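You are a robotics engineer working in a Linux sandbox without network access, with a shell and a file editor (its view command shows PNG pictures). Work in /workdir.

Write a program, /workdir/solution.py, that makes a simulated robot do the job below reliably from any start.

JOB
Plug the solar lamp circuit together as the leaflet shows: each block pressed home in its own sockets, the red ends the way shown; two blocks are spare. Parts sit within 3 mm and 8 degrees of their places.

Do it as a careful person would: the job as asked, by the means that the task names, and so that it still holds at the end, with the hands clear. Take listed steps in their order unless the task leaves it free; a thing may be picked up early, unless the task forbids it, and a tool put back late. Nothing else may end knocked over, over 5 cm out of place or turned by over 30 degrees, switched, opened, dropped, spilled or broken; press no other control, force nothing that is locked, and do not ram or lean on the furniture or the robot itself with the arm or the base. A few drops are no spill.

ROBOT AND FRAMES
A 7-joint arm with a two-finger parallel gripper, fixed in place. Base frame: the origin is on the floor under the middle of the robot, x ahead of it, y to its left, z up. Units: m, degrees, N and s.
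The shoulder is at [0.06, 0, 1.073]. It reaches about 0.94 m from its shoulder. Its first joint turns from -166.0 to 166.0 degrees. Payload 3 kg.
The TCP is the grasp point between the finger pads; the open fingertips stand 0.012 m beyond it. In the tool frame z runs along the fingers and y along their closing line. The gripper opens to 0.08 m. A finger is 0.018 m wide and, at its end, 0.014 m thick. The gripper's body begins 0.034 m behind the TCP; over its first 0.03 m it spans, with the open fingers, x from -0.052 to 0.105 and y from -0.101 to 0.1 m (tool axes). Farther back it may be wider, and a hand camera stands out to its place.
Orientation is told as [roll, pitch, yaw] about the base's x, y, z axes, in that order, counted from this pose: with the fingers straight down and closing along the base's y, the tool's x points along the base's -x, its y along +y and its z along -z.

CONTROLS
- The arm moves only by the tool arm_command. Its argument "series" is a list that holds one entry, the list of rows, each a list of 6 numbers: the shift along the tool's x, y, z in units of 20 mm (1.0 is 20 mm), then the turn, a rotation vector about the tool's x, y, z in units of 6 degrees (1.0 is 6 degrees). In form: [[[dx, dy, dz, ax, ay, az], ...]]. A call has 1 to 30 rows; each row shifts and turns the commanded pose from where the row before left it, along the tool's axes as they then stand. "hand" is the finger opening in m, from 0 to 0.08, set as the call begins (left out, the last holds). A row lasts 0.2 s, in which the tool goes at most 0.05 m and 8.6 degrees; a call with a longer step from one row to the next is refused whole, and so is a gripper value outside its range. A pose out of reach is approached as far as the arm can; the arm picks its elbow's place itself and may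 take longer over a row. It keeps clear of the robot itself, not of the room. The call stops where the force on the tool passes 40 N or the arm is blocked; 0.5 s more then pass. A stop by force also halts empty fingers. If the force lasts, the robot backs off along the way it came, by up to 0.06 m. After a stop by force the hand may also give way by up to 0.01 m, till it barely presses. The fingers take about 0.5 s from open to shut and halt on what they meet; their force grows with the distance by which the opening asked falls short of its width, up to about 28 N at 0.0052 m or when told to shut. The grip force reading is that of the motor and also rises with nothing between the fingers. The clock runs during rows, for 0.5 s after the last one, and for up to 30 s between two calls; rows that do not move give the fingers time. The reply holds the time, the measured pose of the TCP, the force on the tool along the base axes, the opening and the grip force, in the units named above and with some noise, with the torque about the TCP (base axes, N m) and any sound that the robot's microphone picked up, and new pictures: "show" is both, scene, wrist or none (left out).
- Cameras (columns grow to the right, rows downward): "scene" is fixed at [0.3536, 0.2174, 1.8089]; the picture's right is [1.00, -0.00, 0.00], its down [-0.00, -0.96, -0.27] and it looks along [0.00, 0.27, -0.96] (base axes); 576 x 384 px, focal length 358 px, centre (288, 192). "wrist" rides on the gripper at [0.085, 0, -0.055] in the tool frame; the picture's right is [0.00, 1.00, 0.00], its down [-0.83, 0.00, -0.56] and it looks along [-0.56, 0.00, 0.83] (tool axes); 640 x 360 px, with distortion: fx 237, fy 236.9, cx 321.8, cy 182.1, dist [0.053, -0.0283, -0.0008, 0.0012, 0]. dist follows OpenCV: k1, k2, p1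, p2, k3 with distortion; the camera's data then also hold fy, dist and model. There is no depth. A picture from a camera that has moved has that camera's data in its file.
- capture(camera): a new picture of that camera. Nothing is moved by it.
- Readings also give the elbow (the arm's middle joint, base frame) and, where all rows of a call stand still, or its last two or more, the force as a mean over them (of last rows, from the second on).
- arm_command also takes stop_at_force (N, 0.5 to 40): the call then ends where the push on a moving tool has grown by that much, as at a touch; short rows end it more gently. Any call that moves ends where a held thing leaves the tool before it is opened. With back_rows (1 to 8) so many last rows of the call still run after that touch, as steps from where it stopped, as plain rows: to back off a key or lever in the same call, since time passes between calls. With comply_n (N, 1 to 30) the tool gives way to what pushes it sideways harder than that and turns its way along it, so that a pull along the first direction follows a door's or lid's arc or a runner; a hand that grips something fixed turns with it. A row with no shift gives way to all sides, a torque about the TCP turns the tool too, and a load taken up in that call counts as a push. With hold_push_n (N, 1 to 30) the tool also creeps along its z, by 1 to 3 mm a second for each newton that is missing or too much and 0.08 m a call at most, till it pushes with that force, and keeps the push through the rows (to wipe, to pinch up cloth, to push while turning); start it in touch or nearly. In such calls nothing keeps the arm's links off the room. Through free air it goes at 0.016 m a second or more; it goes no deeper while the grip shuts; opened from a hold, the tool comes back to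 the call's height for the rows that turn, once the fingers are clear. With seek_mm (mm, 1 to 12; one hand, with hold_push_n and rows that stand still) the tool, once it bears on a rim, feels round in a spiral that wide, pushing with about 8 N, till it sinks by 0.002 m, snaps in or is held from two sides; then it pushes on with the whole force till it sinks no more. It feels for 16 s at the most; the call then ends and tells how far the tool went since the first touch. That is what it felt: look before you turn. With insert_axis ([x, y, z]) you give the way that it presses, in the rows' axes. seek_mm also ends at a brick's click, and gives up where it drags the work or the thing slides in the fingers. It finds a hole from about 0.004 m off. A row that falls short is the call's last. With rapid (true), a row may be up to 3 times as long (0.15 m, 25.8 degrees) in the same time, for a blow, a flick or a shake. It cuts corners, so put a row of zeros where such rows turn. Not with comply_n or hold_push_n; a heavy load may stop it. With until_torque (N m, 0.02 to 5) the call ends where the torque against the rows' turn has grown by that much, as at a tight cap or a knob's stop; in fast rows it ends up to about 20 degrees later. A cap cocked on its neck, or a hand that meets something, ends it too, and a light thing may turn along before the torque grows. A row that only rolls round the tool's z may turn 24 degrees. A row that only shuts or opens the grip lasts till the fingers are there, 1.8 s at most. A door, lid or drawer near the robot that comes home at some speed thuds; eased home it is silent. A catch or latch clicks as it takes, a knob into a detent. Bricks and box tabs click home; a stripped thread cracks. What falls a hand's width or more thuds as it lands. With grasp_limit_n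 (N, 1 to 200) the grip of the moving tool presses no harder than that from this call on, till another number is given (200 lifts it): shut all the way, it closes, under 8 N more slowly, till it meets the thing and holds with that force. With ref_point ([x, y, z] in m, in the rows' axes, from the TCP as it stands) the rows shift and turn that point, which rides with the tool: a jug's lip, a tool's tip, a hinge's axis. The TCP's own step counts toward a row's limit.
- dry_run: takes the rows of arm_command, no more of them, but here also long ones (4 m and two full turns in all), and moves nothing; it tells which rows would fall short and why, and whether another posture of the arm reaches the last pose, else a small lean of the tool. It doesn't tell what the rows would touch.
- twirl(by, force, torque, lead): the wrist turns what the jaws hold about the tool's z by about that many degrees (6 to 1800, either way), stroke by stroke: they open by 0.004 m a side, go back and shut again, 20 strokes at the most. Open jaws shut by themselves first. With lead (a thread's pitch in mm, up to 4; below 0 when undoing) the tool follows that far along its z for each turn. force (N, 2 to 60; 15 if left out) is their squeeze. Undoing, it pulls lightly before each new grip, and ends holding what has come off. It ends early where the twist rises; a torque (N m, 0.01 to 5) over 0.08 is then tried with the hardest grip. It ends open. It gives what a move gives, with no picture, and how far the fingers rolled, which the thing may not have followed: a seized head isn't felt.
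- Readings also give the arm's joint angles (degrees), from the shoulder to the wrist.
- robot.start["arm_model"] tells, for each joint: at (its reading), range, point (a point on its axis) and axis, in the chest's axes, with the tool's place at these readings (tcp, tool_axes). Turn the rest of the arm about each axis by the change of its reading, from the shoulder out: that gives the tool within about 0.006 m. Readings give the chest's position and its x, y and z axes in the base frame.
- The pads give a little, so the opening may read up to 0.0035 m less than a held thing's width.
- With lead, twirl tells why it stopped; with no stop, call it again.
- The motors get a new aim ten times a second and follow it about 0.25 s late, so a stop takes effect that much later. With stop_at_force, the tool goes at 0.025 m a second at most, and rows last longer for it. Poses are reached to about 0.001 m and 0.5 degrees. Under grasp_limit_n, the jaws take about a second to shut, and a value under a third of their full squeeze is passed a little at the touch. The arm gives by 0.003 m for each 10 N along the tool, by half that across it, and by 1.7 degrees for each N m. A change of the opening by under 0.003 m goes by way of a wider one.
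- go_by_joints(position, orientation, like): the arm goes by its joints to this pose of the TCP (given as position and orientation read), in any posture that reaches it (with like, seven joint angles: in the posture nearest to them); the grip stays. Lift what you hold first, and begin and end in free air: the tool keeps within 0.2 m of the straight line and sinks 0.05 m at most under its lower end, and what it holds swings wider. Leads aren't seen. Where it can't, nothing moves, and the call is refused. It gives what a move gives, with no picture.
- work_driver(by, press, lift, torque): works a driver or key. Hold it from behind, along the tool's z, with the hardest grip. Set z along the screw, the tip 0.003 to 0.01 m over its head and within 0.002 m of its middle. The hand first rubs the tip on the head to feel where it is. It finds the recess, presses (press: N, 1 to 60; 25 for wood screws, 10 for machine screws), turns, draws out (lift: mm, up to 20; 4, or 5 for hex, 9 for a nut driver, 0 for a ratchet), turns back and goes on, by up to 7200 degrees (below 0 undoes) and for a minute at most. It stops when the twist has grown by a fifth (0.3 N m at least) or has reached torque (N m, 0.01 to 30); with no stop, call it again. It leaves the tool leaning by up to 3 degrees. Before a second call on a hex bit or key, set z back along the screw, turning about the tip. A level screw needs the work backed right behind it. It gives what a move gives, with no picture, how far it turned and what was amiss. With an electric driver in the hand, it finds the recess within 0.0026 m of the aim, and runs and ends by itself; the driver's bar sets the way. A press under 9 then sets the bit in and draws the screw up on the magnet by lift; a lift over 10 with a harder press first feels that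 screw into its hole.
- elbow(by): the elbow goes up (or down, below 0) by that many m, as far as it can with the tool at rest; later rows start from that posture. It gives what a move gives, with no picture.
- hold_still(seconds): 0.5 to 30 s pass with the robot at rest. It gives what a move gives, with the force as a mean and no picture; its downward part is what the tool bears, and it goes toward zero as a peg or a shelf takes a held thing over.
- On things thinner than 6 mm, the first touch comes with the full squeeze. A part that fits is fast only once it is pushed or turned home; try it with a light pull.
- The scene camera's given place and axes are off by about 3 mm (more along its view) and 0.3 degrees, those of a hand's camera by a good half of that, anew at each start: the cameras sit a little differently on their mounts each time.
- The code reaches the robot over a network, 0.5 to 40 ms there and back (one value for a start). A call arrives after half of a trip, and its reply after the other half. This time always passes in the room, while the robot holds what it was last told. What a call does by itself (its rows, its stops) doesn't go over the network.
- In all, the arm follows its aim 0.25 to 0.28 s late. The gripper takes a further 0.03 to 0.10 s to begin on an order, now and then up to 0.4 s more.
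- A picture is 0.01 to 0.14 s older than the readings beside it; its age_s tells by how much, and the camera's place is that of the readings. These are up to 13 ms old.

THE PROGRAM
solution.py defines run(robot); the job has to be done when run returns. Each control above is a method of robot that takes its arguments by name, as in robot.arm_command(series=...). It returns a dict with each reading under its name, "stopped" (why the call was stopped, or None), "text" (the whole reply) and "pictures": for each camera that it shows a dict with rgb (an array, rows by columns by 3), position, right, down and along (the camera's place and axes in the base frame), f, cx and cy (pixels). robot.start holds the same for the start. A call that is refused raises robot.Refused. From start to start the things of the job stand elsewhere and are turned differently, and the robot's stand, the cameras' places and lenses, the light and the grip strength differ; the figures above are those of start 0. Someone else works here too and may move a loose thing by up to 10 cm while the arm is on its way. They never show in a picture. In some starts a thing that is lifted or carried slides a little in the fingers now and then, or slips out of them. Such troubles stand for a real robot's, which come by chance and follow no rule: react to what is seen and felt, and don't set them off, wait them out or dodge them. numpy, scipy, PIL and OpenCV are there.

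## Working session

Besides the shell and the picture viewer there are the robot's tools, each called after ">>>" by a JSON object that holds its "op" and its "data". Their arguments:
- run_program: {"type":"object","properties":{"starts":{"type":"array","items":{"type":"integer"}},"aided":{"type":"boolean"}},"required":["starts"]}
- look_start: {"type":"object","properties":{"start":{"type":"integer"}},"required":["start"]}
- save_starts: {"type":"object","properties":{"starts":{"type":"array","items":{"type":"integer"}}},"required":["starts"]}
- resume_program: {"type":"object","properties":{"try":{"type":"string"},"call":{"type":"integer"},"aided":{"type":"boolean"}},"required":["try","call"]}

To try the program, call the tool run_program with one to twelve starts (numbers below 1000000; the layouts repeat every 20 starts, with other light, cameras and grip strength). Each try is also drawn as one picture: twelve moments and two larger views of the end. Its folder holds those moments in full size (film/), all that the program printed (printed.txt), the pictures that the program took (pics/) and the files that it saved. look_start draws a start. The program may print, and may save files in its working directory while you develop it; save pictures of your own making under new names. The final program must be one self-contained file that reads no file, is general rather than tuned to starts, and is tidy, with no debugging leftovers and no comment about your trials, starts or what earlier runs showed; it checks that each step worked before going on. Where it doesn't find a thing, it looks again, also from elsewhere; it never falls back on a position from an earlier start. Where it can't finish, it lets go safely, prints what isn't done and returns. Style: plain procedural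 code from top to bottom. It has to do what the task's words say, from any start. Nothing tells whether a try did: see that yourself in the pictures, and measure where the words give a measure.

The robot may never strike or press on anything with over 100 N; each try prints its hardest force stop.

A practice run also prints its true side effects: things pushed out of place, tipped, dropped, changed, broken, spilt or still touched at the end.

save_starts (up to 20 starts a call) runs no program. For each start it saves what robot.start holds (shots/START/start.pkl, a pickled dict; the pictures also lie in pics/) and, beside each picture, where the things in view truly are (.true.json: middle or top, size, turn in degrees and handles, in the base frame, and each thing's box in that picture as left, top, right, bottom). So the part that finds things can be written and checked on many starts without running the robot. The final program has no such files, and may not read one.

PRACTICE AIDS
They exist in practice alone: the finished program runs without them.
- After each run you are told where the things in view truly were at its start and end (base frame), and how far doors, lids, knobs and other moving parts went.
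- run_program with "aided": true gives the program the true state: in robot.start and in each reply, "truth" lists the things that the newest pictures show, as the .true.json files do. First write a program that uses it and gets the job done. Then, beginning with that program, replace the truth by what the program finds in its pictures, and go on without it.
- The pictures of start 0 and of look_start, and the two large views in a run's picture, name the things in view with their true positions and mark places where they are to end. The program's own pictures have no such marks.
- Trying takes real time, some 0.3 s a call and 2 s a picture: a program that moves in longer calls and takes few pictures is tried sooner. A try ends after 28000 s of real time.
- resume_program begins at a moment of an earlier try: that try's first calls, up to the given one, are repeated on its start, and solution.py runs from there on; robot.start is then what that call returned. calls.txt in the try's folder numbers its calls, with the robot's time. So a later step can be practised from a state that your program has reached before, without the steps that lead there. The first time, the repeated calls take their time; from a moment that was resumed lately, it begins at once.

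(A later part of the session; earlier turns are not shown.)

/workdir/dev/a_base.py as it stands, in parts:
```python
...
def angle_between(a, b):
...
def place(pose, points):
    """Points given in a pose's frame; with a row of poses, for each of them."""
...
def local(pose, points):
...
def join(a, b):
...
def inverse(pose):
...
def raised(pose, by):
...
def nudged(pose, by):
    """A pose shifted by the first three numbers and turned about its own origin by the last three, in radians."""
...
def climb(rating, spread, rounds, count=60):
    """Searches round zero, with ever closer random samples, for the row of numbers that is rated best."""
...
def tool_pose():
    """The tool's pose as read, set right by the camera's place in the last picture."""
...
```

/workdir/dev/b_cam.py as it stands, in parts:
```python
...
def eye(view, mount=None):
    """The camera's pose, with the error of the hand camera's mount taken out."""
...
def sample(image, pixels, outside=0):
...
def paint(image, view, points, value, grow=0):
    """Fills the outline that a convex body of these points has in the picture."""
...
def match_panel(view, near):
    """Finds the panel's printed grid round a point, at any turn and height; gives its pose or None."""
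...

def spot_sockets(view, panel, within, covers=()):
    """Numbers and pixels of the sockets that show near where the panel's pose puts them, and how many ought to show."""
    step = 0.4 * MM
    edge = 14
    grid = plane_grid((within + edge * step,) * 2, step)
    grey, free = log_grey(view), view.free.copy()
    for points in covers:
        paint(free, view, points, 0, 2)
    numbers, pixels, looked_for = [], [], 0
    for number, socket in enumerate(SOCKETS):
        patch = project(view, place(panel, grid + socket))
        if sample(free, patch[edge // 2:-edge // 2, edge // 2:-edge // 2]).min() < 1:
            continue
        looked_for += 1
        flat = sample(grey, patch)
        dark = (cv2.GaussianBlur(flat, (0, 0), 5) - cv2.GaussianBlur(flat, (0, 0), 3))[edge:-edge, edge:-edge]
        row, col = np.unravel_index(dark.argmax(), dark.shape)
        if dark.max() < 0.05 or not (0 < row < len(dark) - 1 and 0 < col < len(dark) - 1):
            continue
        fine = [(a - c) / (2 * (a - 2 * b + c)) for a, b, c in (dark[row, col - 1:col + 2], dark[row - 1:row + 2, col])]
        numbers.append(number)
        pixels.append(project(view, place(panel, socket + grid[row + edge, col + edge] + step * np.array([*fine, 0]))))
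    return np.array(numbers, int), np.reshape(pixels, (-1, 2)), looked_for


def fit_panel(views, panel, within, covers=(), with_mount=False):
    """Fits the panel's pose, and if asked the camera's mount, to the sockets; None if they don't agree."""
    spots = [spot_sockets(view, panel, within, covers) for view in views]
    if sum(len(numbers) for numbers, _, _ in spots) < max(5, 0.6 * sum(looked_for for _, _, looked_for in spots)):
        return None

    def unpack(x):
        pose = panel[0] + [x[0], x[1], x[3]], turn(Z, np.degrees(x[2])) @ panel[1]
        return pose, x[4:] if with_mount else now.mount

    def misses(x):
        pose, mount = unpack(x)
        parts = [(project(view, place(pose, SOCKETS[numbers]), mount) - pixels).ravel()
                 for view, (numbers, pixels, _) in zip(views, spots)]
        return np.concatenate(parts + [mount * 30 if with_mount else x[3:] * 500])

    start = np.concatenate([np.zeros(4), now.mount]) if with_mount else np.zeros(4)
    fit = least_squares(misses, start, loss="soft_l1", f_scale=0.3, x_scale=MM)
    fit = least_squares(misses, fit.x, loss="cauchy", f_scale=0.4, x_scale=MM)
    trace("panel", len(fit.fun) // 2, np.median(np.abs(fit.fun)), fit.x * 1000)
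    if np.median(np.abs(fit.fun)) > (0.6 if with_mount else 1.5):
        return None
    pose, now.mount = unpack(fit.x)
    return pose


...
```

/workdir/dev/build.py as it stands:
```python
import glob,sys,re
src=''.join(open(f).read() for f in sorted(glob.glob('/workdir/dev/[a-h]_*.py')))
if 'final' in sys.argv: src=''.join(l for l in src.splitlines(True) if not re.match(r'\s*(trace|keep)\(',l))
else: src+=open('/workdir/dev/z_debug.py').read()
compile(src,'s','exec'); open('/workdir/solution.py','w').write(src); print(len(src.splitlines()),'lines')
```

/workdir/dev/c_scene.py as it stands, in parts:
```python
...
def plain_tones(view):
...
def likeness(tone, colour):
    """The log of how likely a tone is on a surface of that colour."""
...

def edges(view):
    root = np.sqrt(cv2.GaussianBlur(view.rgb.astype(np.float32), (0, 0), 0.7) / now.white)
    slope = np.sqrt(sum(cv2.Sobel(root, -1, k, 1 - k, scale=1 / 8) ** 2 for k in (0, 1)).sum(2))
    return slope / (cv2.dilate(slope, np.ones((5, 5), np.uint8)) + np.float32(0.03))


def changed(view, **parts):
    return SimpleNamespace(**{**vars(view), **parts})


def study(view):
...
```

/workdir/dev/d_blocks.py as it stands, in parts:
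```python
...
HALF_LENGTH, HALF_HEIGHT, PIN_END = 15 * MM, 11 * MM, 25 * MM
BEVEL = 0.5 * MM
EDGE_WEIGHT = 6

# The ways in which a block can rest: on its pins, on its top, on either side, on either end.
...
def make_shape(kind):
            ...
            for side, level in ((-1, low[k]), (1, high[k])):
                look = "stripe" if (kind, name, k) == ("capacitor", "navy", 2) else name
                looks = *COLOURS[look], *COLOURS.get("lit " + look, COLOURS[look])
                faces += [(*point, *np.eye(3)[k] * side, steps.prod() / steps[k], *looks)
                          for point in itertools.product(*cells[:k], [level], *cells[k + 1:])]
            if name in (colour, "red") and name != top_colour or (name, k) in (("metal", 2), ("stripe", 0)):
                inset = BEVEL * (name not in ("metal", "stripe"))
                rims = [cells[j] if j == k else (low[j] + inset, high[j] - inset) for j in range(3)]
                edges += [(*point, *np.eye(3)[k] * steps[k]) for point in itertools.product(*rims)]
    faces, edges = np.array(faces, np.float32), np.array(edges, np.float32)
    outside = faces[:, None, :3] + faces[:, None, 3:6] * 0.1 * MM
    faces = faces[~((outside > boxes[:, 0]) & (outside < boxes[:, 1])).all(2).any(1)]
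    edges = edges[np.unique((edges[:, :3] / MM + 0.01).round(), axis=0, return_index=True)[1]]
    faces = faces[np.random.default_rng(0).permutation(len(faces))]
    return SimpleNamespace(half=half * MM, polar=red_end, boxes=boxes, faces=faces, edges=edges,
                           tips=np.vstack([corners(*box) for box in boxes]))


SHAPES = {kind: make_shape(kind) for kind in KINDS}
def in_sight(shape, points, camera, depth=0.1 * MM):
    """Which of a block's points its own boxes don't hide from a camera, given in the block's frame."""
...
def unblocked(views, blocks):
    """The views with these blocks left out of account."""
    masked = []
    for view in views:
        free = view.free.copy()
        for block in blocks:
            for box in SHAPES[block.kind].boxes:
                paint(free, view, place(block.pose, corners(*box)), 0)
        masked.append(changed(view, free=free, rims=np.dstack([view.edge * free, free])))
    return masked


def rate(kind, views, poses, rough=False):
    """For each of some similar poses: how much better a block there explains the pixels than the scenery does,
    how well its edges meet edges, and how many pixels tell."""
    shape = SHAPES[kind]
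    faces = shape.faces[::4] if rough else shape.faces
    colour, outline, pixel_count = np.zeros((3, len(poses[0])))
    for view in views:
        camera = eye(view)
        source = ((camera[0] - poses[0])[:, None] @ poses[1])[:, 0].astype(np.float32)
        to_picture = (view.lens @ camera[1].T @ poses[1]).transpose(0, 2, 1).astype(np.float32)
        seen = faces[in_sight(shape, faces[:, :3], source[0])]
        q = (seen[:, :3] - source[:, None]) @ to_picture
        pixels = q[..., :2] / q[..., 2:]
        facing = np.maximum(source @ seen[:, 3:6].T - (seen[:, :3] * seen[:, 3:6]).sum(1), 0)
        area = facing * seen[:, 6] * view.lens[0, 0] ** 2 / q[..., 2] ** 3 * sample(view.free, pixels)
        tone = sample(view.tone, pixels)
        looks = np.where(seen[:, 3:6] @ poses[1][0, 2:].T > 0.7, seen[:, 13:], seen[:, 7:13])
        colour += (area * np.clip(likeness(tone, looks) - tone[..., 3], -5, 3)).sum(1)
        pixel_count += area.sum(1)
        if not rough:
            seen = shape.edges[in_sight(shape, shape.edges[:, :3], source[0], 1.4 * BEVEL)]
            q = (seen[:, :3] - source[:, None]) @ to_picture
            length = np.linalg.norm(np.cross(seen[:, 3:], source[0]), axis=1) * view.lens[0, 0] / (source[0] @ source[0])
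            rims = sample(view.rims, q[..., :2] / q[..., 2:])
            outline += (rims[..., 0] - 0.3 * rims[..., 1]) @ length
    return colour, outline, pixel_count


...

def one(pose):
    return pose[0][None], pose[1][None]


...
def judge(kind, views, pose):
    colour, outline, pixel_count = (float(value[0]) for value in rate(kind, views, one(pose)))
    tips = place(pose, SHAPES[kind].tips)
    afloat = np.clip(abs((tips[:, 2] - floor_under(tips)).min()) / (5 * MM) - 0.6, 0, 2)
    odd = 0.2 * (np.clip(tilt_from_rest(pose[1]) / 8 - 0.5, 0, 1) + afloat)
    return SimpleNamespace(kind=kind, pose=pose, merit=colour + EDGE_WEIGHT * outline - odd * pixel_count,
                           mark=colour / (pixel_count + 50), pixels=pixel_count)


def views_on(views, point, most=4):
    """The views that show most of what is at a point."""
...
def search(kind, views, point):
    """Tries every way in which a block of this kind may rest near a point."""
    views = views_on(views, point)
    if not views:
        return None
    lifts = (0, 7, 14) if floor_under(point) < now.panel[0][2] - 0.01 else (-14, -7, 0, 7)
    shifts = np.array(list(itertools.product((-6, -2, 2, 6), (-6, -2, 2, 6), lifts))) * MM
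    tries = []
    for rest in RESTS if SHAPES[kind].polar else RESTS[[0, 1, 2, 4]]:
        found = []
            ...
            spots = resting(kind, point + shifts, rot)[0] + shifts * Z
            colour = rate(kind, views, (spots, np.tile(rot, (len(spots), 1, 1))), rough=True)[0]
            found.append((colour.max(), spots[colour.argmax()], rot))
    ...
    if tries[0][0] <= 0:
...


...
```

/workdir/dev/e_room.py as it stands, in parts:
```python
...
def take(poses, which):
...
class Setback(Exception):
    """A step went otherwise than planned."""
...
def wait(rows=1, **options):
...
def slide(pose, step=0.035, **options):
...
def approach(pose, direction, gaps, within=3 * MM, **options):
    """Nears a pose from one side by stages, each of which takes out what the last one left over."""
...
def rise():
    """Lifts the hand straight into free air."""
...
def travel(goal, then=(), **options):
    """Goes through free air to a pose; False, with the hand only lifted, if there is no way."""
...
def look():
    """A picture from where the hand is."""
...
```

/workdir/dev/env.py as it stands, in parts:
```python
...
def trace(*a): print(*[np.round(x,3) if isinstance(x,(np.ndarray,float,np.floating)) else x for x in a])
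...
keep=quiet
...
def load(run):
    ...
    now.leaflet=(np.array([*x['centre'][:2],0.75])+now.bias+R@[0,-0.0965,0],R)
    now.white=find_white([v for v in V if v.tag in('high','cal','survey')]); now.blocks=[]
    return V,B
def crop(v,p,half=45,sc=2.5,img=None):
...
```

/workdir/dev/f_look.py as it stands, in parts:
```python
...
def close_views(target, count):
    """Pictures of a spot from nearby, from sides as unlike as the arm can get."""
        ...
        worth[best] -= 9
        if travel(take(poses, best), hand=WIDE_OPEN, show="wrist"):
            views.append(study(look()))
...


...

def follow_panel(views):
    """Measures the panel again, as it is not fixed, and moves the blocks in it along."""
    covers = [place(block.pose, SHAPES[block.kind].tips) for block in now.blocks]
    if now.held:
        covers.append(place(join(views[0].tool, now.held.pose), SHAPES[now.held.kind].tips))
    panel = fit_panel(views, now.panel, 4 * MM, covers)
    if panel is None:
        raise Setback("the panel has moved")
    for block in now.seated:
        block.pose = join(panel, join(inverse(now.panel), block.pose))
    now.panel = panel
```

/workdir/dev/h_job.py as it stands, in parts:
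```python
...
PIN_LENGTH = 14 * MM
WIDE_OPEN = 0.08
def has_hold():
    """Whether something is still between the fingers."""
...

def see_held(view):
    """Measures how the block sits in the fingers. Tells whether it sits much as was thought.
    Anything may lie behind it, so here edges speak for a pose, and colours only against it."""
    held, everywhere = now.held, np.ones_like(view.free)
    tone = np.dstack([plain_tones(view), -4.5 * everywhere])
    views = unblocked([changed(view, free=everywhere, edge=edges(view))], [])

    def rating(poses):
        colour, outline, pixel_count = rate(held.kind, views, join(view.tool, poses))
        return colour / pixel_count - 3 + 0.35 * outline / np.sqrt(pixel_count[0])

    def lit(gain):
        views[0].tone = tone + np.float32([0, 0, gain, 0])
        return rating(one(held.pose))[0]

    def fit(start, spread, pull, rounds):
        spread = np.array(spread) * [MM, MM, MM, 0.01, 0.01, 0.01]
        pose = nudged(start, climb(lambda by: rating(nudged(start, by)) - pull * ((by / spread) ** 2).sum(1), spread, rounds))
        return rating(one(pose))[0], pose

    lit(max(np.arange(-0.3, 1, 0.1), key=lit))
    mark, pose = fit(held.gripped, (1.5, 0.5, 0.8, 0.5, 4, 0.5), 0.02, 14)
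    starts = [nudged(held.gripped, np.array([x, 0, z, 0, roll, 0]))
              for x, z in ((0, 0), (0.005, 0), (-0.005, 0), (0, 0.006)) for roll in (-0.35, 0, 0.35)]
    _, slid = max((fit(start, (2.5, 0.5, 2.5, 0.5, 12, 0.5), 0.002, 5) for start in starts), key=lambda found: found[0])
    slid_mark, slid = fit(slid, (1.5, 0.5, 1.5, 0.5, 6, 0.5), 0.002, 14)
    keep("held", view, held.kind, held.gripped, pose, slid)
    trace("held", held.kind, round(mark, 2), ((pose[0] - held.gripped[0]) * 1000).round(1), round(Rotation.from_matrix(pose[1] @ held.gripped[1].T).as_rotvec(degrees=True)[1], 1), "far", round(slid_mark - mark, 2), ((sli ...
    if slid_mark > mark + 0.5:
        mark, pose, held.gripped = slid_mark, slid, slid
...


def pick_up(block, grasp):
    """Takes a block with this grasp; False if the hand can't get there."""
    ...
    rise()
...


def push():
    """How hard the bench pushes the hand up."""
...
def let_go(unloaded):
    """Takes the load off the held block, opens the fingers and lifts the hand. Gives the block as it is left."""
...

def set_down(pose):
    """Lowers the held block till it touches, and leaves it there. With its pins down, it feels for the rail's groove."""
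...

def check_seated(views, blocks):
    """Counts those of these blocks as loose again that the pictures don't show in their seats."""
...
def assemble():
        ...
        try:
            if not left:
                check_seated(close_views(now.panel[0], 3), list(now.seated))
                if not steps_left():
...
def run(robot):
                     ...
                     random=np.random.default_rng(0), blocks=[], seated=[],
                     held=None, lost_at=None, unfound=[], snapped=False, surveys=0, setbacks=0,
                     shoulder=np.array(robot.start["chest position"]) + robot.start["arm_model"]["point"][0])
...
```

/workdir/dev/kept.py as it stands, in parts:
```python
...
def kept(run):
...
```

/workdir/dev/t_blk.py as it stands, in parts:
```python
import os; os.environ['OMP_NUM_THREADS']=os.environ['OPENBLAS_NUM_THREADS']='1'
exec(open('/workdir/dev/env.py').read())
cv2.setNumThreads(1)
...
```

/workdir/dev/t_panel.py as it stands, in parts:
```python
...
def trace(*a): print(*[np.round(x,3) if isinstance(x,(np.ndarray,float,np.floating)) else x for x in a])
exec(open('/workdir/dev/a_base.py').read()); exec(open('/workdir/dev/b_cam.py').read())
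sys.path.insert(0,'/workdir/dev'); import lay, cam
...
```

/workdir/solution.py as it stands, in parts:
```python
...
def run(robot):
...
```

View /workdir/pics/a.png

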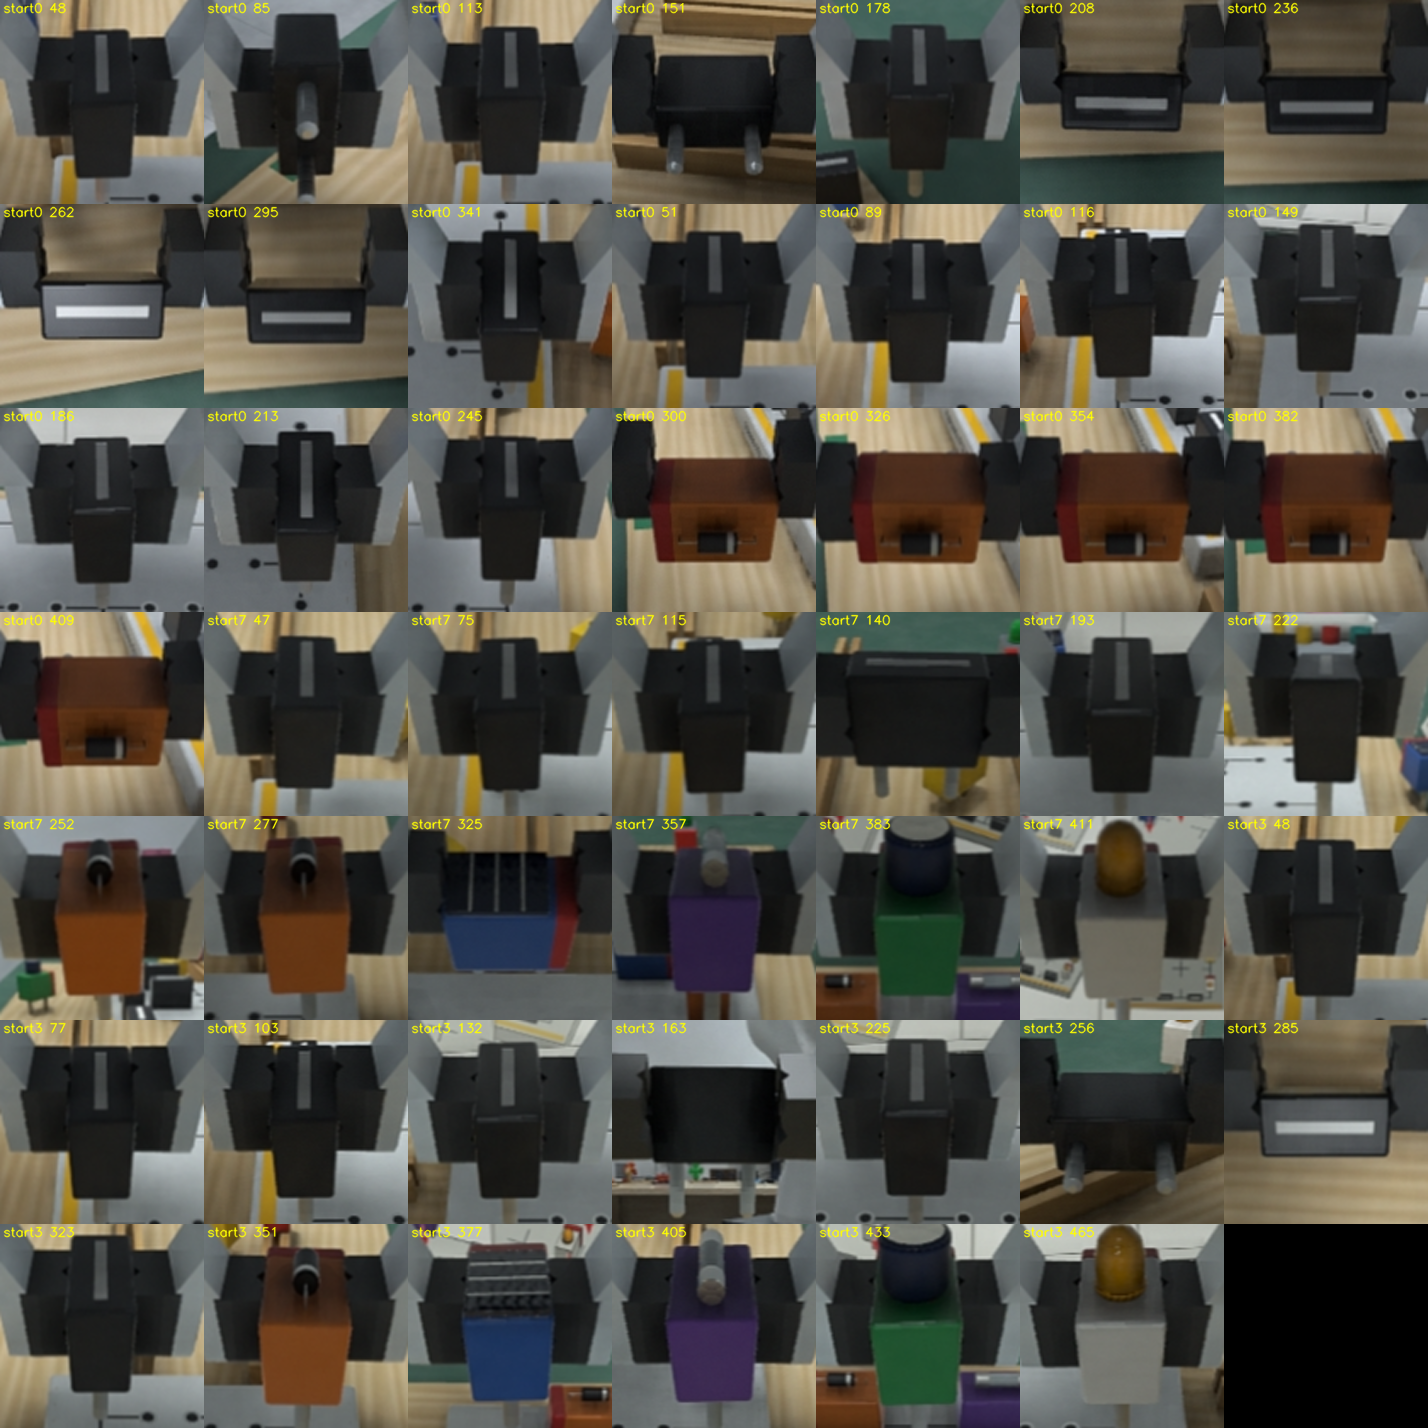

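```bash
cd /workdir; cat > dev/t_h4.py <<'E'
exec(open('/workdir/dev/kept.py').read())
def prep(view,floor=0.02):
    root = np.sqrt(cv2.GaussianBlur(view.rgb.astype(np.float32), (0, 0), 0.7) / now.white)
    gx,gy=(cv2.Sobel(root,-1,k,1-k,scale=1/8) for k in (1,0))
    J=np.dstack([(gx*gx).sum(2),(2*gx*gy).sum(2),(gy*gy).sum(2)])
    top=cv2.dilate(np.sqrt(J[...,0]+J[...,2]),np.ones((5,5),np.uint8))+np.float32(floor)
    view.J=J/top[...,None]**2; view.tone=plain_tones(view)
def parts(kind,view,poses):
    shape=SHAPES[kind]; poses=join(view.tool,poses); camera=eye(view)
    source=((camera[0]-poses[0])[:,None]@poses[1])[:,0]
    def px(p):
        q=(p-source[:,None])@(view.lens@camera[1].T@poses[1]).transpose(0,2,1); return q[...,:2]/q[...,2:],q[...,2]
    e=shape.edges[in_sight(shape,shape.edges[:,:3],source[0],1.4*BEVEL)]
    a,b=px(e[:,:3]-e[:,3:]/2)[0],px(e[:,:3]+e[:,3:]/2)[0]; d=b-a
    J=sample(view.J,(a+b)/2); L=np.linalg.norm(d,axis=-1)
    s=np.sqrt(np.maximum(J[...,0]*d[...,1]**2-J[...,1]*d[...,0]*d[...,1]+J[...,2]*d[...,0]**2,0))
    f=shape.faces[::2]; f=f[in_sight(shape,f[:,:3],source[0])]
    p,z=px(f[:,:3]); facing=np.maximum(source@f[:,3:6].T-(f[:,:3]*f[:,3:6]).sum(1),0); area=2*facing*f[:,6]*237**2/z**3
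    tone=sample(view.tone,p)
    off=(((tone[...,:2]-f[:,7:9]*0.8)/(f[:,10:12]+0.06+0.15*np.abs(f[:,7:9])))**2).sum(-1)+(np.maximum(np.abs(tone[...,2]-f[:,9]+0.3)-0.6,0)/0.2)**2
    bad=np.clip(off/4-1,0,1)
    return s.sum(1),L.sum(1),(area*bad).sum(1),area.sum(1)
def rating(kind,view,poses,k=0.3,c=0.3):
    s,L,b,A=parts(kind,view,poses); return (s-k*L-c*b)/50
def job(d):
    now.mount,now.white=d.mount,d.white; prep(d.v); R=lambda p:rating(d.kind,d.v,p,*P)
    def fit(start,spread,pull,rounds):
        spread=np.array(spread)*[MM,MM,MM,.01,.01,.01]
        pose=nudged(start,climb(lambda by:R(nudged(start,by))-pull*((by/spread)**2).sum(1),spread,rounds)); return R(one(pose))[0],pose
    m,p=fit(d.g,(1.5,.5,.8,1,4,1),.03,14)
    F=[fit(nudged(d.g,np.array([x,0,z,0,r,0])),(2.5,.5,2.5,.5,12,.5),.002,9) for x,z in((0,0),(.005,0),(-.005,0),(0,.006),(0,-.005)) for r in(-.4,0,.4)]
    dif=lambda a,b:np.r_[(a[0]-b[0])*1000,Rotation.from_matrix(a[1]@b[1].T).as_rotvec(degrees=True)]
    far=[f for f in F if np.abs(dif(f[1],p)[:3]).max()>3 or abs(dif(f[1],p)[4])>10]
    fm,fp=max(far,key=lambda f:f[0]) if far else (0,p)
    bm,bp=max(F,key=lambda f:f[0])
    return d.run[1:],d.n,d.kind,m,fm-m,dif(p,d.g),dif(fp,p),dif(bp,p),bm-m,[float(x[0]) for x in parts(d.kind,d.v,one(p))]
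if __name__=='__main__':
  D=pickle.load(open('/workdir/dev/held.pkl','rb'))[::2]
  import multiprocessing as mp
  for a in sys.argv[1:]:
    P=eval(a); R=mp.Pool(2).map(job,D)
    print(P,'mark',np.percentile([r[3] for r in R],[0,10,50,100]).round(2),'far',np.percentile([r[4] for r in R],[10,50,90,100]).round(2))
    E=np.array([r[5] for r in R]); print(' near mean',np.median(E,0).round(2),'sd',E.std(0).round(2)); E=np.array([r[7] for r in R]); print(' free sd',np.percentile(np.abs(E),80,axis=0).round(2))
    for r in sorted(R,key=lambda r:-r[4])[:6]: print('  ',r[0],r[1],r[2],round(r[3],2),round(r[4],2),r[5].round(1),r[6].round(1)[[0,2,4]],np.round(r[9]))
E
time python3 dev/t_h4.py "(0.3,0)" "(0.3,0.3)" "(0.45,0.3)"
```

```text
(0.3, 0) mark [1.47 2.06 2.45 4.69] far [-1.62 -0.67  0.02  0.8 ]
 near mean [ 0.37  0.13 -0.66 -0.02  0.12  0.01] sd [0.9  0.16 0.77 0.47 1.46 0.29]
 free sd [1.22 0.1  1.19 0.45 2.8  0.31]
   14_start3 164 link 3.68 0.8 [ 0.5  0.3 -1.1 -0.3 -0.3  0. ] [  0.1  -1.1 -11. ] [ 362.  594.  925. 4588.]
   14_start7 252 diode 2.67 0.58 [ 1.4  0.1 -1.   1.1  0.7 -0.6] [ 1.9  8.  43. ] [ 285.  504.  133. 5614.]
   10_start0 238 link 3.18 0.39 [ 0.7  0.  -1.6 -0.1 -0.3  0.1] [ 1.3  2.3 14.4] [ 284.  418.    4. 2795.]
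   10_start0 298 link 3.23 0.39 [-0.3  0.1  1.  -0.  -0.9  0. ] [ 0.4  3.4 15.7] [ 284.  409.    2. 2720.]
   10_start0 262 link 3.43 0.37 [-1.5  0.2  0.5 -0.1 -1.8 -0. ] [ 1.   3.  16.2] [ 294.  410.  672. 2746.]
   14_start3 286 link 3.73 0.12 [-0.2  0.2  0.5  0.5  1.4 -0.1] [ -3.   -1.9 -17.2] [ 314.  425.  150. 2770.]
(0.3, 0.3) mark [-1.18  0.96  2.32  4.7 ] far [-2.3  -1.12  0.22  2.29]
 near mean [ 0.35  0.12 -0.49  0.    0.08  0.02] sd [0.89 0.19 0.8  0.51 1.46 0.32]
 free sd [0.7  0.11 1.26 0.43 3.61 0.28]
   14_start3 467 lamp -0.44 2.29 [ 3.6  0.2 -0.5  0.7 -2.7  0.1] [-1.7 10.8 36.3] [ 199.  497.  238. 5335.]
   14_start3 463 lamp -0.33 2.06 [ 0.8  0.2  0.7  0.7  3.2 -0. ] [ 1.8  3.2 27.9] [ 238.  484.  365. 5050.]
   14_start7 415 lamp -1.0 2.03 [ 1.4 -0.4  0.  -0.5  1.   0.3] [ 0.5  5.4 30.1] [ 201.  484.  352. 5007.]
   14_start7 408 lamp -0.05 1.69 [ 1.5 -0.4 -0.  -0.3  0.1  0.2] [ 0.2  5.6 31.4] [ 218.  477.  256. 5029.]
   14_start3 164 link -1.18 1.58 [ 0.5  0.4 -1.2 -0.  -0.1 -0. ] [-28.9  15.   -4.4] [ 361.  595.  803. 4596.]
   10_start0 291 link 2.64 1.16 [ 0.3  0.1 -1.1 -0.   0.4  0.1] [ 0.8  2.5 13.5] [ 306.  416.  165. 2742.]
(0.45, 0.3) mark [-2.96 -0.4   0.86  2.73] far [-1.48 -0.96  0.36  2.14]
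 near mean [ 0.33  0.1  -0.48  0.01  0.12  0.02] sd [0.86 0.2  0.75 0.48 1.51 0.31]
 free sd [0.96 0.12 1.21 0.38 3.54 0.33]
   14_start7 415 lamp -2.75 2.14 [ 1.2 -0.4  0.3 -0.6  0.7  0.3] [ 0.2  5.5 30.4] [ 201.  475.  416. 5017.]
   14_start3 467 lamp -1.8 2.03 [ 3.2  0.2 -0.5  0.8 -4.1 -0.1] [-2.1 11.2 37.6] [ 208.  496.  249. 5273.]
   14_start3 164 link -2.96 2.01 [ 0.5  0.4 -1.2  0.  -0.1  0. ] [-38.7  19.8  49.3] [ 360.  594.  802. 4592.]
   14_start3 463 lamp -1.76 1.76 [ 0.7  0.2  0.7  0.7  3.3 -0.2] [ 1.8  3.3 27.8] [ 238.  483.  363. 5039.]
   14_start7 408 lamp -1.56 1.57 [ 1.5 -0.4 -0.  -0.3  0.1  0.2] [-0.   5.7 31.2] [ 218.  485.  260. 5024.]
   10_start0 291 link 1.39 1.2 [ 0.2  0.1 -1.   0.   0.5  0.1] [ 0.7  2.6 13.4] [ 306.  415.  163. 2735.]
real	2m6.577s
user	1m25.388s
sys	1m26.686s
```

```bash
cd /workdir; python3 - <<'E'
import re
s=open('dev/t_h4.py').read()
s=s.replace("""    e=shape.edges[in_sight(shape,shape.edges[:,:3],source[0],1.4*BEVEL)]
""","""    e=shape.edges[in_sight(shape,shape.edges[:,:3],source[0],P[2]*MM)]
    size=np.array([15*MM,shape.half,11*MM]); side=np.sign(e[:,:3])*(np.abs(e[:,:3])>size-1.1*BEVEL)*(e[:,3:]==0)
    ray=source[:,None]-e[:,:3]; ray/=np.linalg.norm(ray,axis=-1,keepdims=True)
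    w=np.where(e[:,2]<-11*MM,1,np.clip((ray*side).max(-1)/P[3],0,1))
""").replace("return s.sum(1),L.sum(1)","return (s*w).sum(1),(L*w).sum(1)").replace("rating(d.kind,d.v,p,*P)","rating(d.kind,d.v,p,*P[:2])")
open('dev/t_h4.py','w').write(s)
E
export MALLOC_TRIM_THRESHOLD_=1000000000 MALLOC_MMAP_THRESHOLD_=1000000000; time python3 dev/t_h4.py "(0.3,0,.7,.12)" "(0.4,0,.7,.2)" "(0.4,0.04,.7,.2)"
```

```text
(0.3, 0, 0.7, 0.12) mark [1.28 1.88 2.36 4.66] far [-1.75 -0.76 -0.34  0.52]
 near mean [ 0.35  0.11 -0.66 -0.01 -0.06  0.04] sd [0.91 0.15 0.77 0.43 1.4  0.24]
 free sd [1.18 0.1  1.02 0.34 2.06 0.37]
   14_start3 286 link 3.3 0.52 [-0.3  0.2  0.5  0.3  1.2 -0.2] [ -3.   -1.9 -16.8] [ 279.  380.  149. 2777.]
   14_start7 252 diode 2.36 0.1 [ 1.3 -0.1 -0.8  1.   0.7 -0.1] [ 3.2  6.9 43.8] [ 253.  450.  117. 5592.]
   14_start3 325 link 1.97 0.08 [-0.8  0.4 -2.4  0.1 -2.6  0.1] [ 3.2 -2.6  6.1] [ 227.  430.    5. 3297.]
   10_start0 262 link 3.44 -0.07 [-1.5  0.1  0.5 -0.  -1.8  0. ] [ 3.   3.3 25.1] [ 294.  406.  663. 2748.]
   14_start3 431 capacitor 1.54 -0.18 [ 0.4 -0.1 -0.1  0.2  0.8 -0.1] [ 3.2  2.3 30.4] [ 195.  392.  185. 6042.]
   14_start7 224 link 2.36 -0.19 [ 1.5  0.3 -1.3  0.  -0.2  0.3] [ 2.6 -3.5 -5.1] [ 246.  425.   24. 3360.]
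(0.4, 0, 0.7, 0.2) mark [0.48 1.04 1.45 3.37] far [-1.43 -0.85 -0.24  0.18]
 near mean [ 0.29  0.1  -0.63 -0.    0.03  0.03] sd [0.91 0.15 0.76 0.42 1.39 0.23]
 free sd [1.22 0.09 1.07 0.37 2.26 0.34]
   14_start3 286 link 2.46 0.18 [-0.1  0.1  0.4  0.2  1.3 -0.2] [ -2.9  -1.8 -16.1] [ 268.  364.  151. 2782.]
   10_start0 262 link 2.53 0.08 [-1.5  0.1  0.4 -0.  -2.   0. ] [ 2.2  3.4 22.9] [ 278.  379.  692. 2760.]
   14_start3 325 link 1.04 0.08 [-1.2  0.4 -2.2  0.2 -2.6  0.1] [ 3.2 -2.4  4.9] [ 223.  428.    5. 3262.]
   14_start7 252 diode 1.46 0.0 [ 1.2 -0.1 -0.8  1.   0.7 -0.1] [ 2.8  7.2 43.3] [ 253.  450.  117. 5583.]
   14_start7 224 link 1.45 -0.18 [ 1.5  0.3 -1.2  0.1 -0.1  0.3] [ 2.3 -3.1 -4.7] [ 238.  412.   19. 3353.]
   14_start3 223 link 1.22 -0.18 [-0.5  0.4 -0.7 -0.2  1.4  0.1] [ 6.4 15.5 38.3] [ 233.  431.   76. 3340.]
(0.4, 0.04, 0.7, 0.2) mark [0.35 1.   1.4  3.37] far [-1.35 -0.88 -0.32  0.36]
 near mean [ 0.33  0.1  -0.58 -0.    0.28  0.02] sd [0.89 0.16 0.76 0.43 1.38 0.22]
 free sd [0.79 0.09 0.82 0.33 1.52 0.34]
   14_start3 286 link 2.33 0.36 [-0.1  0.1  0.4  0.3  1.3 -0.1] [ -3.1  -1.8 -16.9] [ 268.  364.  151. 2781.]
   14_start3 325 link 1.1 0.12 [-1.   0.4 -2.3  0.2 -2.4  0.1] [ 3.6 -2.8  5.9] [ 226.  428.    2. 3279.]
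   14_start7 252 diode 1.37 -0.03 [ 1.2 -0.1 -0.8  1.   0.8 -0.2] [ 3.1  6.9 43.3] [ 252.  449.  107. 5578.]
   10_start0 238 link 2.34 -0.13 [ 0.6  0.1 -1.4 -0.1  0.5 -0. ] [ 0.9  1.8 11. ] [ 265.  369.    5. 2746.]
   10_start0 291 link 2.58 -0.15 [ 0.1  0.1 -1.2 -0.  -0.4  0.1] [ 0.1  2.3 10. ] [ 286.  374.  194. 2778.]
   10_start0 234 link 2.5 -0.22 [ 0.3  0.  -1.4 -0.  -0.3  0.1] [ 0.2  2.2 10.1] [ 282.  373.  188. 2773.]
real	1m29.598s
user	1m51.581s
sys	0m33.582s
```

```bash
cd /workdir; ls runs/014_start7/pics | sed -n '1,3p'; ls runs/014_start7/pics | wc -l; ls runs/014_start7/pics | grep -E "^41[0-9]"; sed -n '409,414p' runs/014_start7/calls.txt
```

```text
000_scene.json
000_scene.png
000_wrist.json
314
411_wrist.json
411_wrist.png
413_wrist.json
413_wrist.png
415_wrist.json
415_wrist.png
418_wrist.json
418_wrist.png
409 776.7 s arm_command
410 776.8 s dry_run
411 779.1 s arm_command
412 781.0 s arm_command
413 783.4 s arm_command
414 784.7 s arm_command
```

View /workdir/runs/014_start7/pics/413_wrist.png

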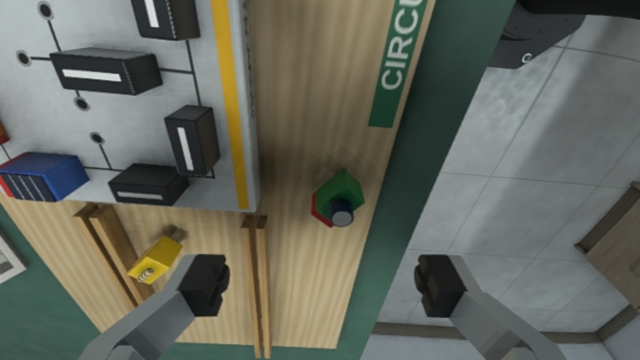

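```bash
cd /workdir; mkdir -p dev_014 && cp dev/[a-h]_*.py dev_014/; python3 - <<'E'
def sub(f,a,b,n=1):
    s=open(f).read(); assert s.count(a)==n,(f,a,s.count(a)); open(f,'w').write(s.replace(a,b))
def between(f,a,b,new):
    s=open(f).read(); i=s.index(a); j=s.index(b,i); open(f,'w').write(s[:i]+new+s[j:])
c='dev/c_scene.py'; d='dev/d_blocks.py'; h='dev/h_job.py'; b='dev/b_cam.py'; f='dev/f_look.py'
between(c,'def edges(view):','def changed','''def edges(view):
    """The colour's slope at each pixel, beside the steepest nearby: its square to the right, cross term and square downward."""
    root = np.sqrt(cv2.GaussianBlur(view.rgb.astype(np.float32), (0, 0), 0.7) / now.white)
    right, down = (cv2.Sobel(root, -1, k, 1 - k, scale=1 / 8) for k in (1, 0))
    slope = np.dstack([(right * right).sum(2), (2 * right * down).sum(2), (down * down).sum(2)])
    steepest = cv2.dilate(np.sqrt(slope[..., 0] + slope[..., 2]), np.ones((5, 5), np.uint8))
    return slope / (steepest[..., None] + np.float32(0.02)) ** 2


''')
sub(d,"""rims=np.dstack([view.edge * free, free])""","""rims=np.dstack([view.edge, free])""")
sub(d,"""                edges += [(*point, *np.eye(3)[k] * steps[k]) for point in itertools.product(*rims)]
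""","""                edges += [(*point, *np.eye(3)[k] * steps[k]) for point in itertools.product(*rims)]
""")
sub(d,"""    faces = faces[np.random.default_rng(0).permutation(len(faces))]
""","""    sides = np.sign(edges[:, :3]) * (np.abs(edges[:, :3]) > np.array([15, half, 11]) * MM - 1.1 * BEVEL) * (edges[:, 3:] == 0)
    edges = np.hstack([edges, sides]).astype(np.float32)
    faces = faces[np.random.default_rng(0).permutation(len(faces))]
""")
between(d,'def rate(kind','def one(pose)','''def camera_seen_from(poses, view):
    """For each pose: where the camera is in its frame, and the matrix that takes a ray from there into the picture."""
    camera = eye(view)
    source = ((camera[0] - poses[0])[:, None] @ poses[1]).astype(np.float32)
    return source, (view.lens @ camera[1].T @ poses[1]).transpose(0, 2, 1).astype(np.float32)


def colour_match(kind, views, poses, every=1):
    """For each of some similar poses: how much better a block there explains the pixels than the scenery does,
    and how many pixels tell."""
    faces = SHAPES[kind].faces[::every]
    match, pixel_count = np.zeros((2, len(poses[0])))
    for view in views:
        source, to_picture = camera_seen_from(poses, view)
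        seen = faces[in_sight(SHAPES[kind], faces[:, :3], source[0, 0])]
        q = (seen[:, :3] - source) @ to_picture
        pixels = q[..., :2] / q[..., 2:]
        facing = np.maximum(source[:, 0] @ seen[:, 3:6].T - (seen[:, :3] * seen[:, 3:6]).sum(1), 0)
        area = facing * seen[:, 6] * view.lens[0, 0] ** 2 / q[..., 2] ** 3 * sample(view.free, pixels)
        tone = sample(view.tone, pixels)
        looks = np.where(seen[:, 3:6] @ poses[1][0, 2:].T > 0.7, seen[:, 13:], seen[:, 7:13])
        match += (area * np.clip(likeness(tone, looks) - tone[..., 3], -5, 3)).sum(1)
        pixel_count += area.sum(1)
    return match, pixel_count


def edge_match(kind, views, poses):
    """For each of some similar poses: for how many pixels the block's edges run along edges of the pictures,
    beyond what chance gives. The far edge of a face that is seen edge-on doesn't count."""
    shape, match = SHAPES[kind], np.zeros(len(poses[0]))
    for view in views:
        source, to_picture = camera_seen_from(poses, view)
        seen = shape.edges[in_sight(shape, shape.edges[:, :3], source[0, 0], 1.4 * BEVEL)]
        rays = seen[:, :3] - source
        facing = (-rays * seen[:, 6:]).max(-1) / np.linalg.norm(source, axis=-1)
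        weight = np.where(seen[:, 2] < -HALF_HEIGHT, 1, np.clip(facing / 0.2, 0, 1))
        q, step = rays @ to_picture, seen[:, 3:6] @ to_picture
        pixels = q[..., :2] / q[..., 2:]
        right, down = np.moveaxis((step[..., :2] - pixels * step[..., 2:]) / q[..., 2:], -1, 0)
        slope = np.moveaxis(sample(view.rims, pixels), -1, 0)
        across = np.sqrt(np.maximum(slope[0] * down ** 2 - slope[1] * right * down + slope[2] * right ** 2, 0))
        match += (weight * slope[3] * (across - CHANCE_EDGE * np.hypot(right, down))).sum(1)
    return match


def merit(kind, views, poses):
    return colour_match(kind, views, poses)[0] + EDGE_WEIGHT * edge_match(kind, views, poses)


''')
sub(d,"EDGE_WEIGHT = 6\n","EDGE_WEIGHT, CHANCE_EDGE = 6, 0.35\n")
sub(d,"""    colour, outline, pixel_count = (float(value[0]) for value in rate(kind, views, one(pose)))
""","""    colour, pixel_count = (float(value[0]) for value in colour_match(kind, views, one(pose)))
    outline = edge_match(kind, views, one(pose))[0]
""")
sub(d,"rate(kind, views, (spots, np.tile(rot, (len(spots), 1, 1))), rough=True)[0]","colour_match(kind, views, (spots, np.tile(rot, (len(spots), 1, 1))), 4)[0]")
between(h,'def see_held','def pick_up','''def see_held(view):
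    """Measures by its edges how the block sits in the fingers. Tells whether it sits much as was thought."""
    held = now.held
    views = unblocked([changed(view, free=np.ones_like(view.free), edge=edges(view))], [])

    def fit(start, spread, pull, rounds):
        def rating(by):
            return edge_match(held.kind, views, join(view.tool, nudged(start, by))) - pull * ((by / spread) ** 2).sum(1)

        spread = np.array(spread) * [MM, MM, MM, 0.01, 0.01, 0.01]
        pose = nudged(start, climb(rating, spread, rounds))
        return edge_match(held.kind, views, one(join(view.tool, pose)))[0], pose

    match, pose = fit(held.gripped, (1.2, 0.5, 0.8, 1, 4, 1), 1.5, 14)
    starts = [nudged(held.gripped, np.array([x, 0, z, 0, roll, 0]))
              for x, z in ((0, 0), (0.005, 0), (-0.005, 0), (0, 0.006), (0, -0.005)) for roll in (-0.4, -0.15, 0.15, 0.4)]
    _, slid = max((fit(start, (2.5, 0.5, 2.5, 0.5, 10, 0.5), 0.1, 7) for start in starts), key=lambda found: found[0])
    slid_match, slid = fit(slid, (1.5, 0.5, 1.5, 1, 6, 1), 0.1, 14)
    keep("held", view, held.kind, held.gripped, pose, slid)
    trace("held", held.kind, round(match), ((pose[0] - held.gripped[0]) * 1000).round(1), round(Rotation.from_matrix(pose[1] @ held.gripped[1].T).as_rotvec(degrees=True)[1], 1), "far", round(slid_match - match), ((slid[0] - held.gripped[0]) * 1000).round(1), round(Rotation.from_matrix(slid[1] @ held.gripped[1].T).as_rotvec(degrees=True)[1], 1))
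    if slid_match > match + 20:
        match, pose, held.gripped = slid_match, slid, slid
    before, held.sure = held.pose, match > 25
    if held.sure:
        held.pose = pose
    return held.sure and np.linalg.norm(pose[0] - before[0]) < 3.5 * MM and angle_between(pose[1], before[1]) < 7


''')
between(h,'def set_down','def check_seated','''def line_up(pose, depth):
    """Brings the held block over the pose that a function gives, in which its pins are so deep in their holes,
    and measures it again there. Gives the tool's pose for that."""
    approach(join(pose(), inverse(now.held.pose)), Z, [depth + 0.011], show="wrist")
    view = look()
    if not has_hold():
        raise Setback("the block was lost")
    follow_panel([view])
    if not see_held(view) and now.held.sure:
        raise Setback(f"the {now.held.kind} block has slid in the fingers")
    tool = join(pose(), inverse(now.held.pose))
    approach(tool, Z, [depth + 0.006, depth + 0.003], 0.9 * MM)
    return tool


def short_of(tool):
    """How far the hand is above a pose."""
    if not has_hold():
        raise Setback("the block was lost")
    trace("short", now.held.kind, (local((tool[0], join(tool, now.held.pose)[1]), tool_pose()[0]) * 1000).round(1), now.snapped, now.reply["stopped"] and now.reply["stopped"][17:50])
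    return tool_pose()[0][2] - tool[0][2]


def feel_for_holes(force, width):
    wait(hold_push_n=force, seek_mm=width, insert_axis=[float(v) for v in -tool_pose()[1][2]])


def set_down(pose):
    """Lowers the held block till it touches, and leaves it there. With its pins down, it feels for the rail's groove."""
    pins = PIN_LENGTH - RAIL_GAP if pose[1][2, 2] > 0.5 else 0
    see_held(look())
    wait(3)
    unloaded = push()
    for width in (3, 4, 5):
        tool = line_up(lambda: pose, pins)
        slide(raised(tool, 0 if pins else -8 * MM), 1.2 * MM, stop_at_force=4 if pins else 3)
        if short_of(tool) > 3 * MM and pins:
            feel_for_holes(7, width)
        if short_of(tool) < 3 * MM or not pins:
            let_go(unloaded)
            return rise()
        slide(raised(tool, pins + 0.012))
    raise Setback(f"the {now.held.kind} block doesn't go into the rail")


def plug_in(slot, seat):
    """Lines the held block's pins up over a slot and presses it home, till it clicks."""
    kind, on_panel, view = now.held.kind, join(inverse(now.panel), seat), look()
    follow_panel([view])
    if not see_held(view):
        raise Setback(f"the {kind} block has slid in the fingers")
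    wait(3)
    unloaded = push()
    for width in (3, 4, 5):
        tool = line_up(lambda: join(now.panel, on_panel), PIN_LENGTH)
        now.snapped = False
        slide(raised(tool, -3.5 * MM), 2 * MM, stop_at_force=8)
        if short_of(tool) > PIN_LENGTH - 4 * MM and not now.snapped:
            feel_for_holes(10, width)
        if not now.snapped and short_of(tool) < PIN_LENGTH - 3 * MM:
            slide(raised(tool, -8 * MM), 2 * MM, stop_at_force=18, comply_n=4)
        if short_of(tool) < 5 * MM and now.snapped:
            break
        slide(raised(tool_pose(), PIN_LENGTH + 0.014 - short_of(tool)), 4 * MM)
    else:
        now.held.sure = False
        raise Setback(f"the {kind} block doesn't go in")
    trace("snapped", keep("snapped", look(), now.held, join(now.panel, on_panel)))
    block = let_go(unloaded)
    block.pose, block.slot = join(now.panel, on_panel), slot
    now.seated.append(block)
    rise()
    wait(2, hand=WIDE_OPEN, show="wrist")
    check_seated([look()], [block])


''')
# panel tracking
between(b,'def spot_sockets','    step = 0.4','''def spot_sockets(view, panel, within):
    """Numbers and pixels of the sockets that show near where the panel's pose puts them, and how many ought to show."""
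''')
sub(b,"""    for points in covers:
        paint(free, view, points, 0, 2)
""","""    for block in now.blocks:
        pose = join(panel, join(inverse(now.panel), block.pose)) if hasattr(block, "slot") else block.pose
        paint(free, view, place(pose, SHAPES[block.kind].tips), 0, 2)
    if now.held:
        paint(free, view, place(join(view.tool, now.held.pose), SHAPES[now.held.kind].tips), 0, 4)
""")
between(b,'def fit_panel','    def unpack','''def fit_panel(views, panel, within, with_mount=False):
    """Fits the panel's pose, and if asked the camera's mount, to the sockets; None if they don't agree.
    Where next to none of them can be in sight, the pose stays as it is."""
    spots = [spot_sockets(view, panel, within) for view in views]
    found, looked_for = sum(len(spot[0]) for spot in spots), sum(spot[2] for spot in spots)
    trace("sockets", found, looked_for) if found < 0.8 * looked_for or found < 6 else None
    if found < max(3, 0.6 * looked_for):
        return panel if looked_for < 6 and not with_mount else None

''')
sub(b,"[mount * 30 if with_mount else x[3:] * 500]","[mount * 30 if with_mount else x * [50, 50, 10, 500]]")
sub(b,"""    trace("panel", len(fit.fun) // 2, np.median(np.abs(fit.fun)), fit.x * 1000)
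    if np.median(np.abs(fit.fun)) >""","""    trace("panel", len(fit.fun) // 2, np.median(np.abs(fit.fun)), fit.x * 1000)
    if np.median(np.abs(fit.fun[:2 * found])) >""")
s=open(f).read(); i=s.index('def follow_panel'); open(f,'w').write(s[:i]+'''def follow_panel(views):
    """Measures the panel again, as it is not fixed, and moves the blocks in it along."""
    panel = fit_panel(views, now.panel, 4 * MM)
    for view in views_on(views, now.panel[0], 3):
        guess = None if panel else match_panel(view, now.panel[0])
        if guess and abs(guess[0][2] - now.panel[0][2]) < 0.02:
            panel = fit_panel(views, (np.array([*guess[0][:2], now.panel[0][2]]), guess[1]), 7 * MM)
    now.panel_lost = panel is None
    if now.panel_lost:
        raise Setback("the panel isn't where it was")
    for block in now.seated:
        block.pose = join(panel, join(inverse(now.panel), block.pose))
    now.panel = panel
''')
sub(h,"""        try:
            if not left:""","""        try:
            if now.panel_lost:
                follow_panel(close_views(now.panel[0], 3))
            if not left:""")
sub(h,"snapped=False, surveys=0","snapped=False, panel_lost=False, surveys=0")
sub(f,"travel(take(poses, best), hand=WIDE_OPEN, show=\"wrist\")","travel(take(poses, best), hand=0 if now.held else WIDE_OPEN, show=\"wrist\")")
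sub('dev/env.py',"now.blocks=[]\n","now.blocks=[]; now.held=None\n")
E
grep -n "rate(" dev/[a-h]_*.py dev/t_blk.py dev/t_plan.py; export MALLOC_TRIM_THRESHOLD_=1000000000 MALLOC_MMAP_THRESHOLD_=1000000000; time python3 dev/t_blk.py all
```

```text
dev/b_cam.py:112:    for number, socket in enumerate(SOCKETS):
dev/c_scene.py:112:    explained = shares[..., -1] * ANY_COLOUR + sum(shares[..., k] * np.exp(likeness(tone, COLOURS[name])) for k, name in enumerate(names))
dev/e_room.py:121:    for number, gap in enumerate([*gaps, gaps[-1], gaps[-1]]):
dev/f_look.py:121:    for row, spot in enumerate(spots):
dev/t_blk.py:36:  for k,n in enumerate(KINDS): e=E[E[:,0]==k,1:]; print(f'{n:15s}',np.median(e[:,:7],0).round(1),e[:,:6].std(0).round(1),e[:,6:8].min(0).round(2),e[:,8].max().round(1))multiprocessing.pool.RemoteTraceback: 
"""
Traceback (most recent call last):
  File "/workdir/dev/t_blk.py", line 19, in job
    W=unblocked([study(v) for v in V if same(v,b)],[])
  File "/workdir/dev/d_blocks.py", line 77, in unblocked
    masked.append(changed(view, free=free, rims=np.dstack([view.edge, free])))
                                                ~~~~~~~~~^^^^^^^^^^^^^^^^^^^
ValueError: all the input array dimensions except for the concatenation axis must match exactly, but along dimension 0, the array at index 0 has size 1 and the array at index 1 has size 360
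"""

The above exception was the direct cause of the following exception:

Traceback (most recent call last):
  File "/workdir/dev/t_blk.py", line 34, in <module>
    R=mp.Pool(2).map(job,[r for r in runs() if r.split('start')[1] in sys.argv[1].split(',') or sys.argv[1]=='all'],1)
ValueError: all the input array dimensions except for the concatenation axis must match exactly, but along dimension 0, the array at index 0 has size 1 and the array at index 1 has size 360

real	2m9.958s
user	1m2.345s
sys	2m17.588s
```

```bash
cd /workdir; sed -i "/for v in V: v.tone=v.edge=None/d" dev/t_blk.py; free -m; python3 dev/build.py; time python3 dev/t_blk.py 0,1,2,3,4,5,6,7
```

```text
               total        used        free      shared  buff/cache   available
Mem:            3991         347        2836          13        1029        3644
Swap:              0           0           0
1617 lines
009_start0 spare lamp 0 [ 0.6 -0.1 -0.3] [4.6 0.8 0.1] 2.57 2.02
link            [ 0.   0.  -0.3  0.2  0.5  0.1  2.4] [0.5 0.5 0.3 0.7 0.7 0.8] [1.83 2.2 ] 4.8
solar           [-0.3  0.2  0.6 -0.3  0.1 -0.4  2.9] [0.4 0.3 0.4 1.6 0.7 0.6] [2.49 2.51] 7.8
diode           [-0.   0.2 -0.1 -0.6 -0.9  0.5  2.6] [0.6 0.3 0.3 0.8 0.5 0.5] [2.49 2.15] 7.5
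fuse            [ 0.2 -0.2  0.3  0.2 -0.3  0.2  2.8] [0.5 0.6 0.3 0.5 0.5 0.7] [2.62 2.66] 2.6
capacitor       [ 0.  -0.1  0.2 -0.2 -0.6  0.3  2.7] [0.4 0.3 0.3 1.  0.4 0.8] [2.62 2.03] 8.3
lamp            [ 0.4  0.1  0.1  0.4  1.4 -0.4  2.3] [0.5 0.5 0.5 0.9 1.  0.5] [1.98 2.04] 7.5
resistor        [-0.2  0.   0.2 -0.3 -0.7  0.1  2.5] [0.3 0.4 0.2 0.8 2.  0.9] [2.37 2.53] 2.9
spare lamp      [0.  0.2 0.2 0.2 0.6 0.1 2.3] [0.4 0.4 0.2 2.3 0.5 0.3] [2.23 2.02] 8.1
spare resistor  [ 0.2 -0.1 -0.  -0.1  0.5  0.5  2. ] [0.5 0.5 0.4 0.8 0.8 1.2] [1.82 1.94] 7.1
real	1m46.400s
user	2m26.409s
sys	0m51.601s
```

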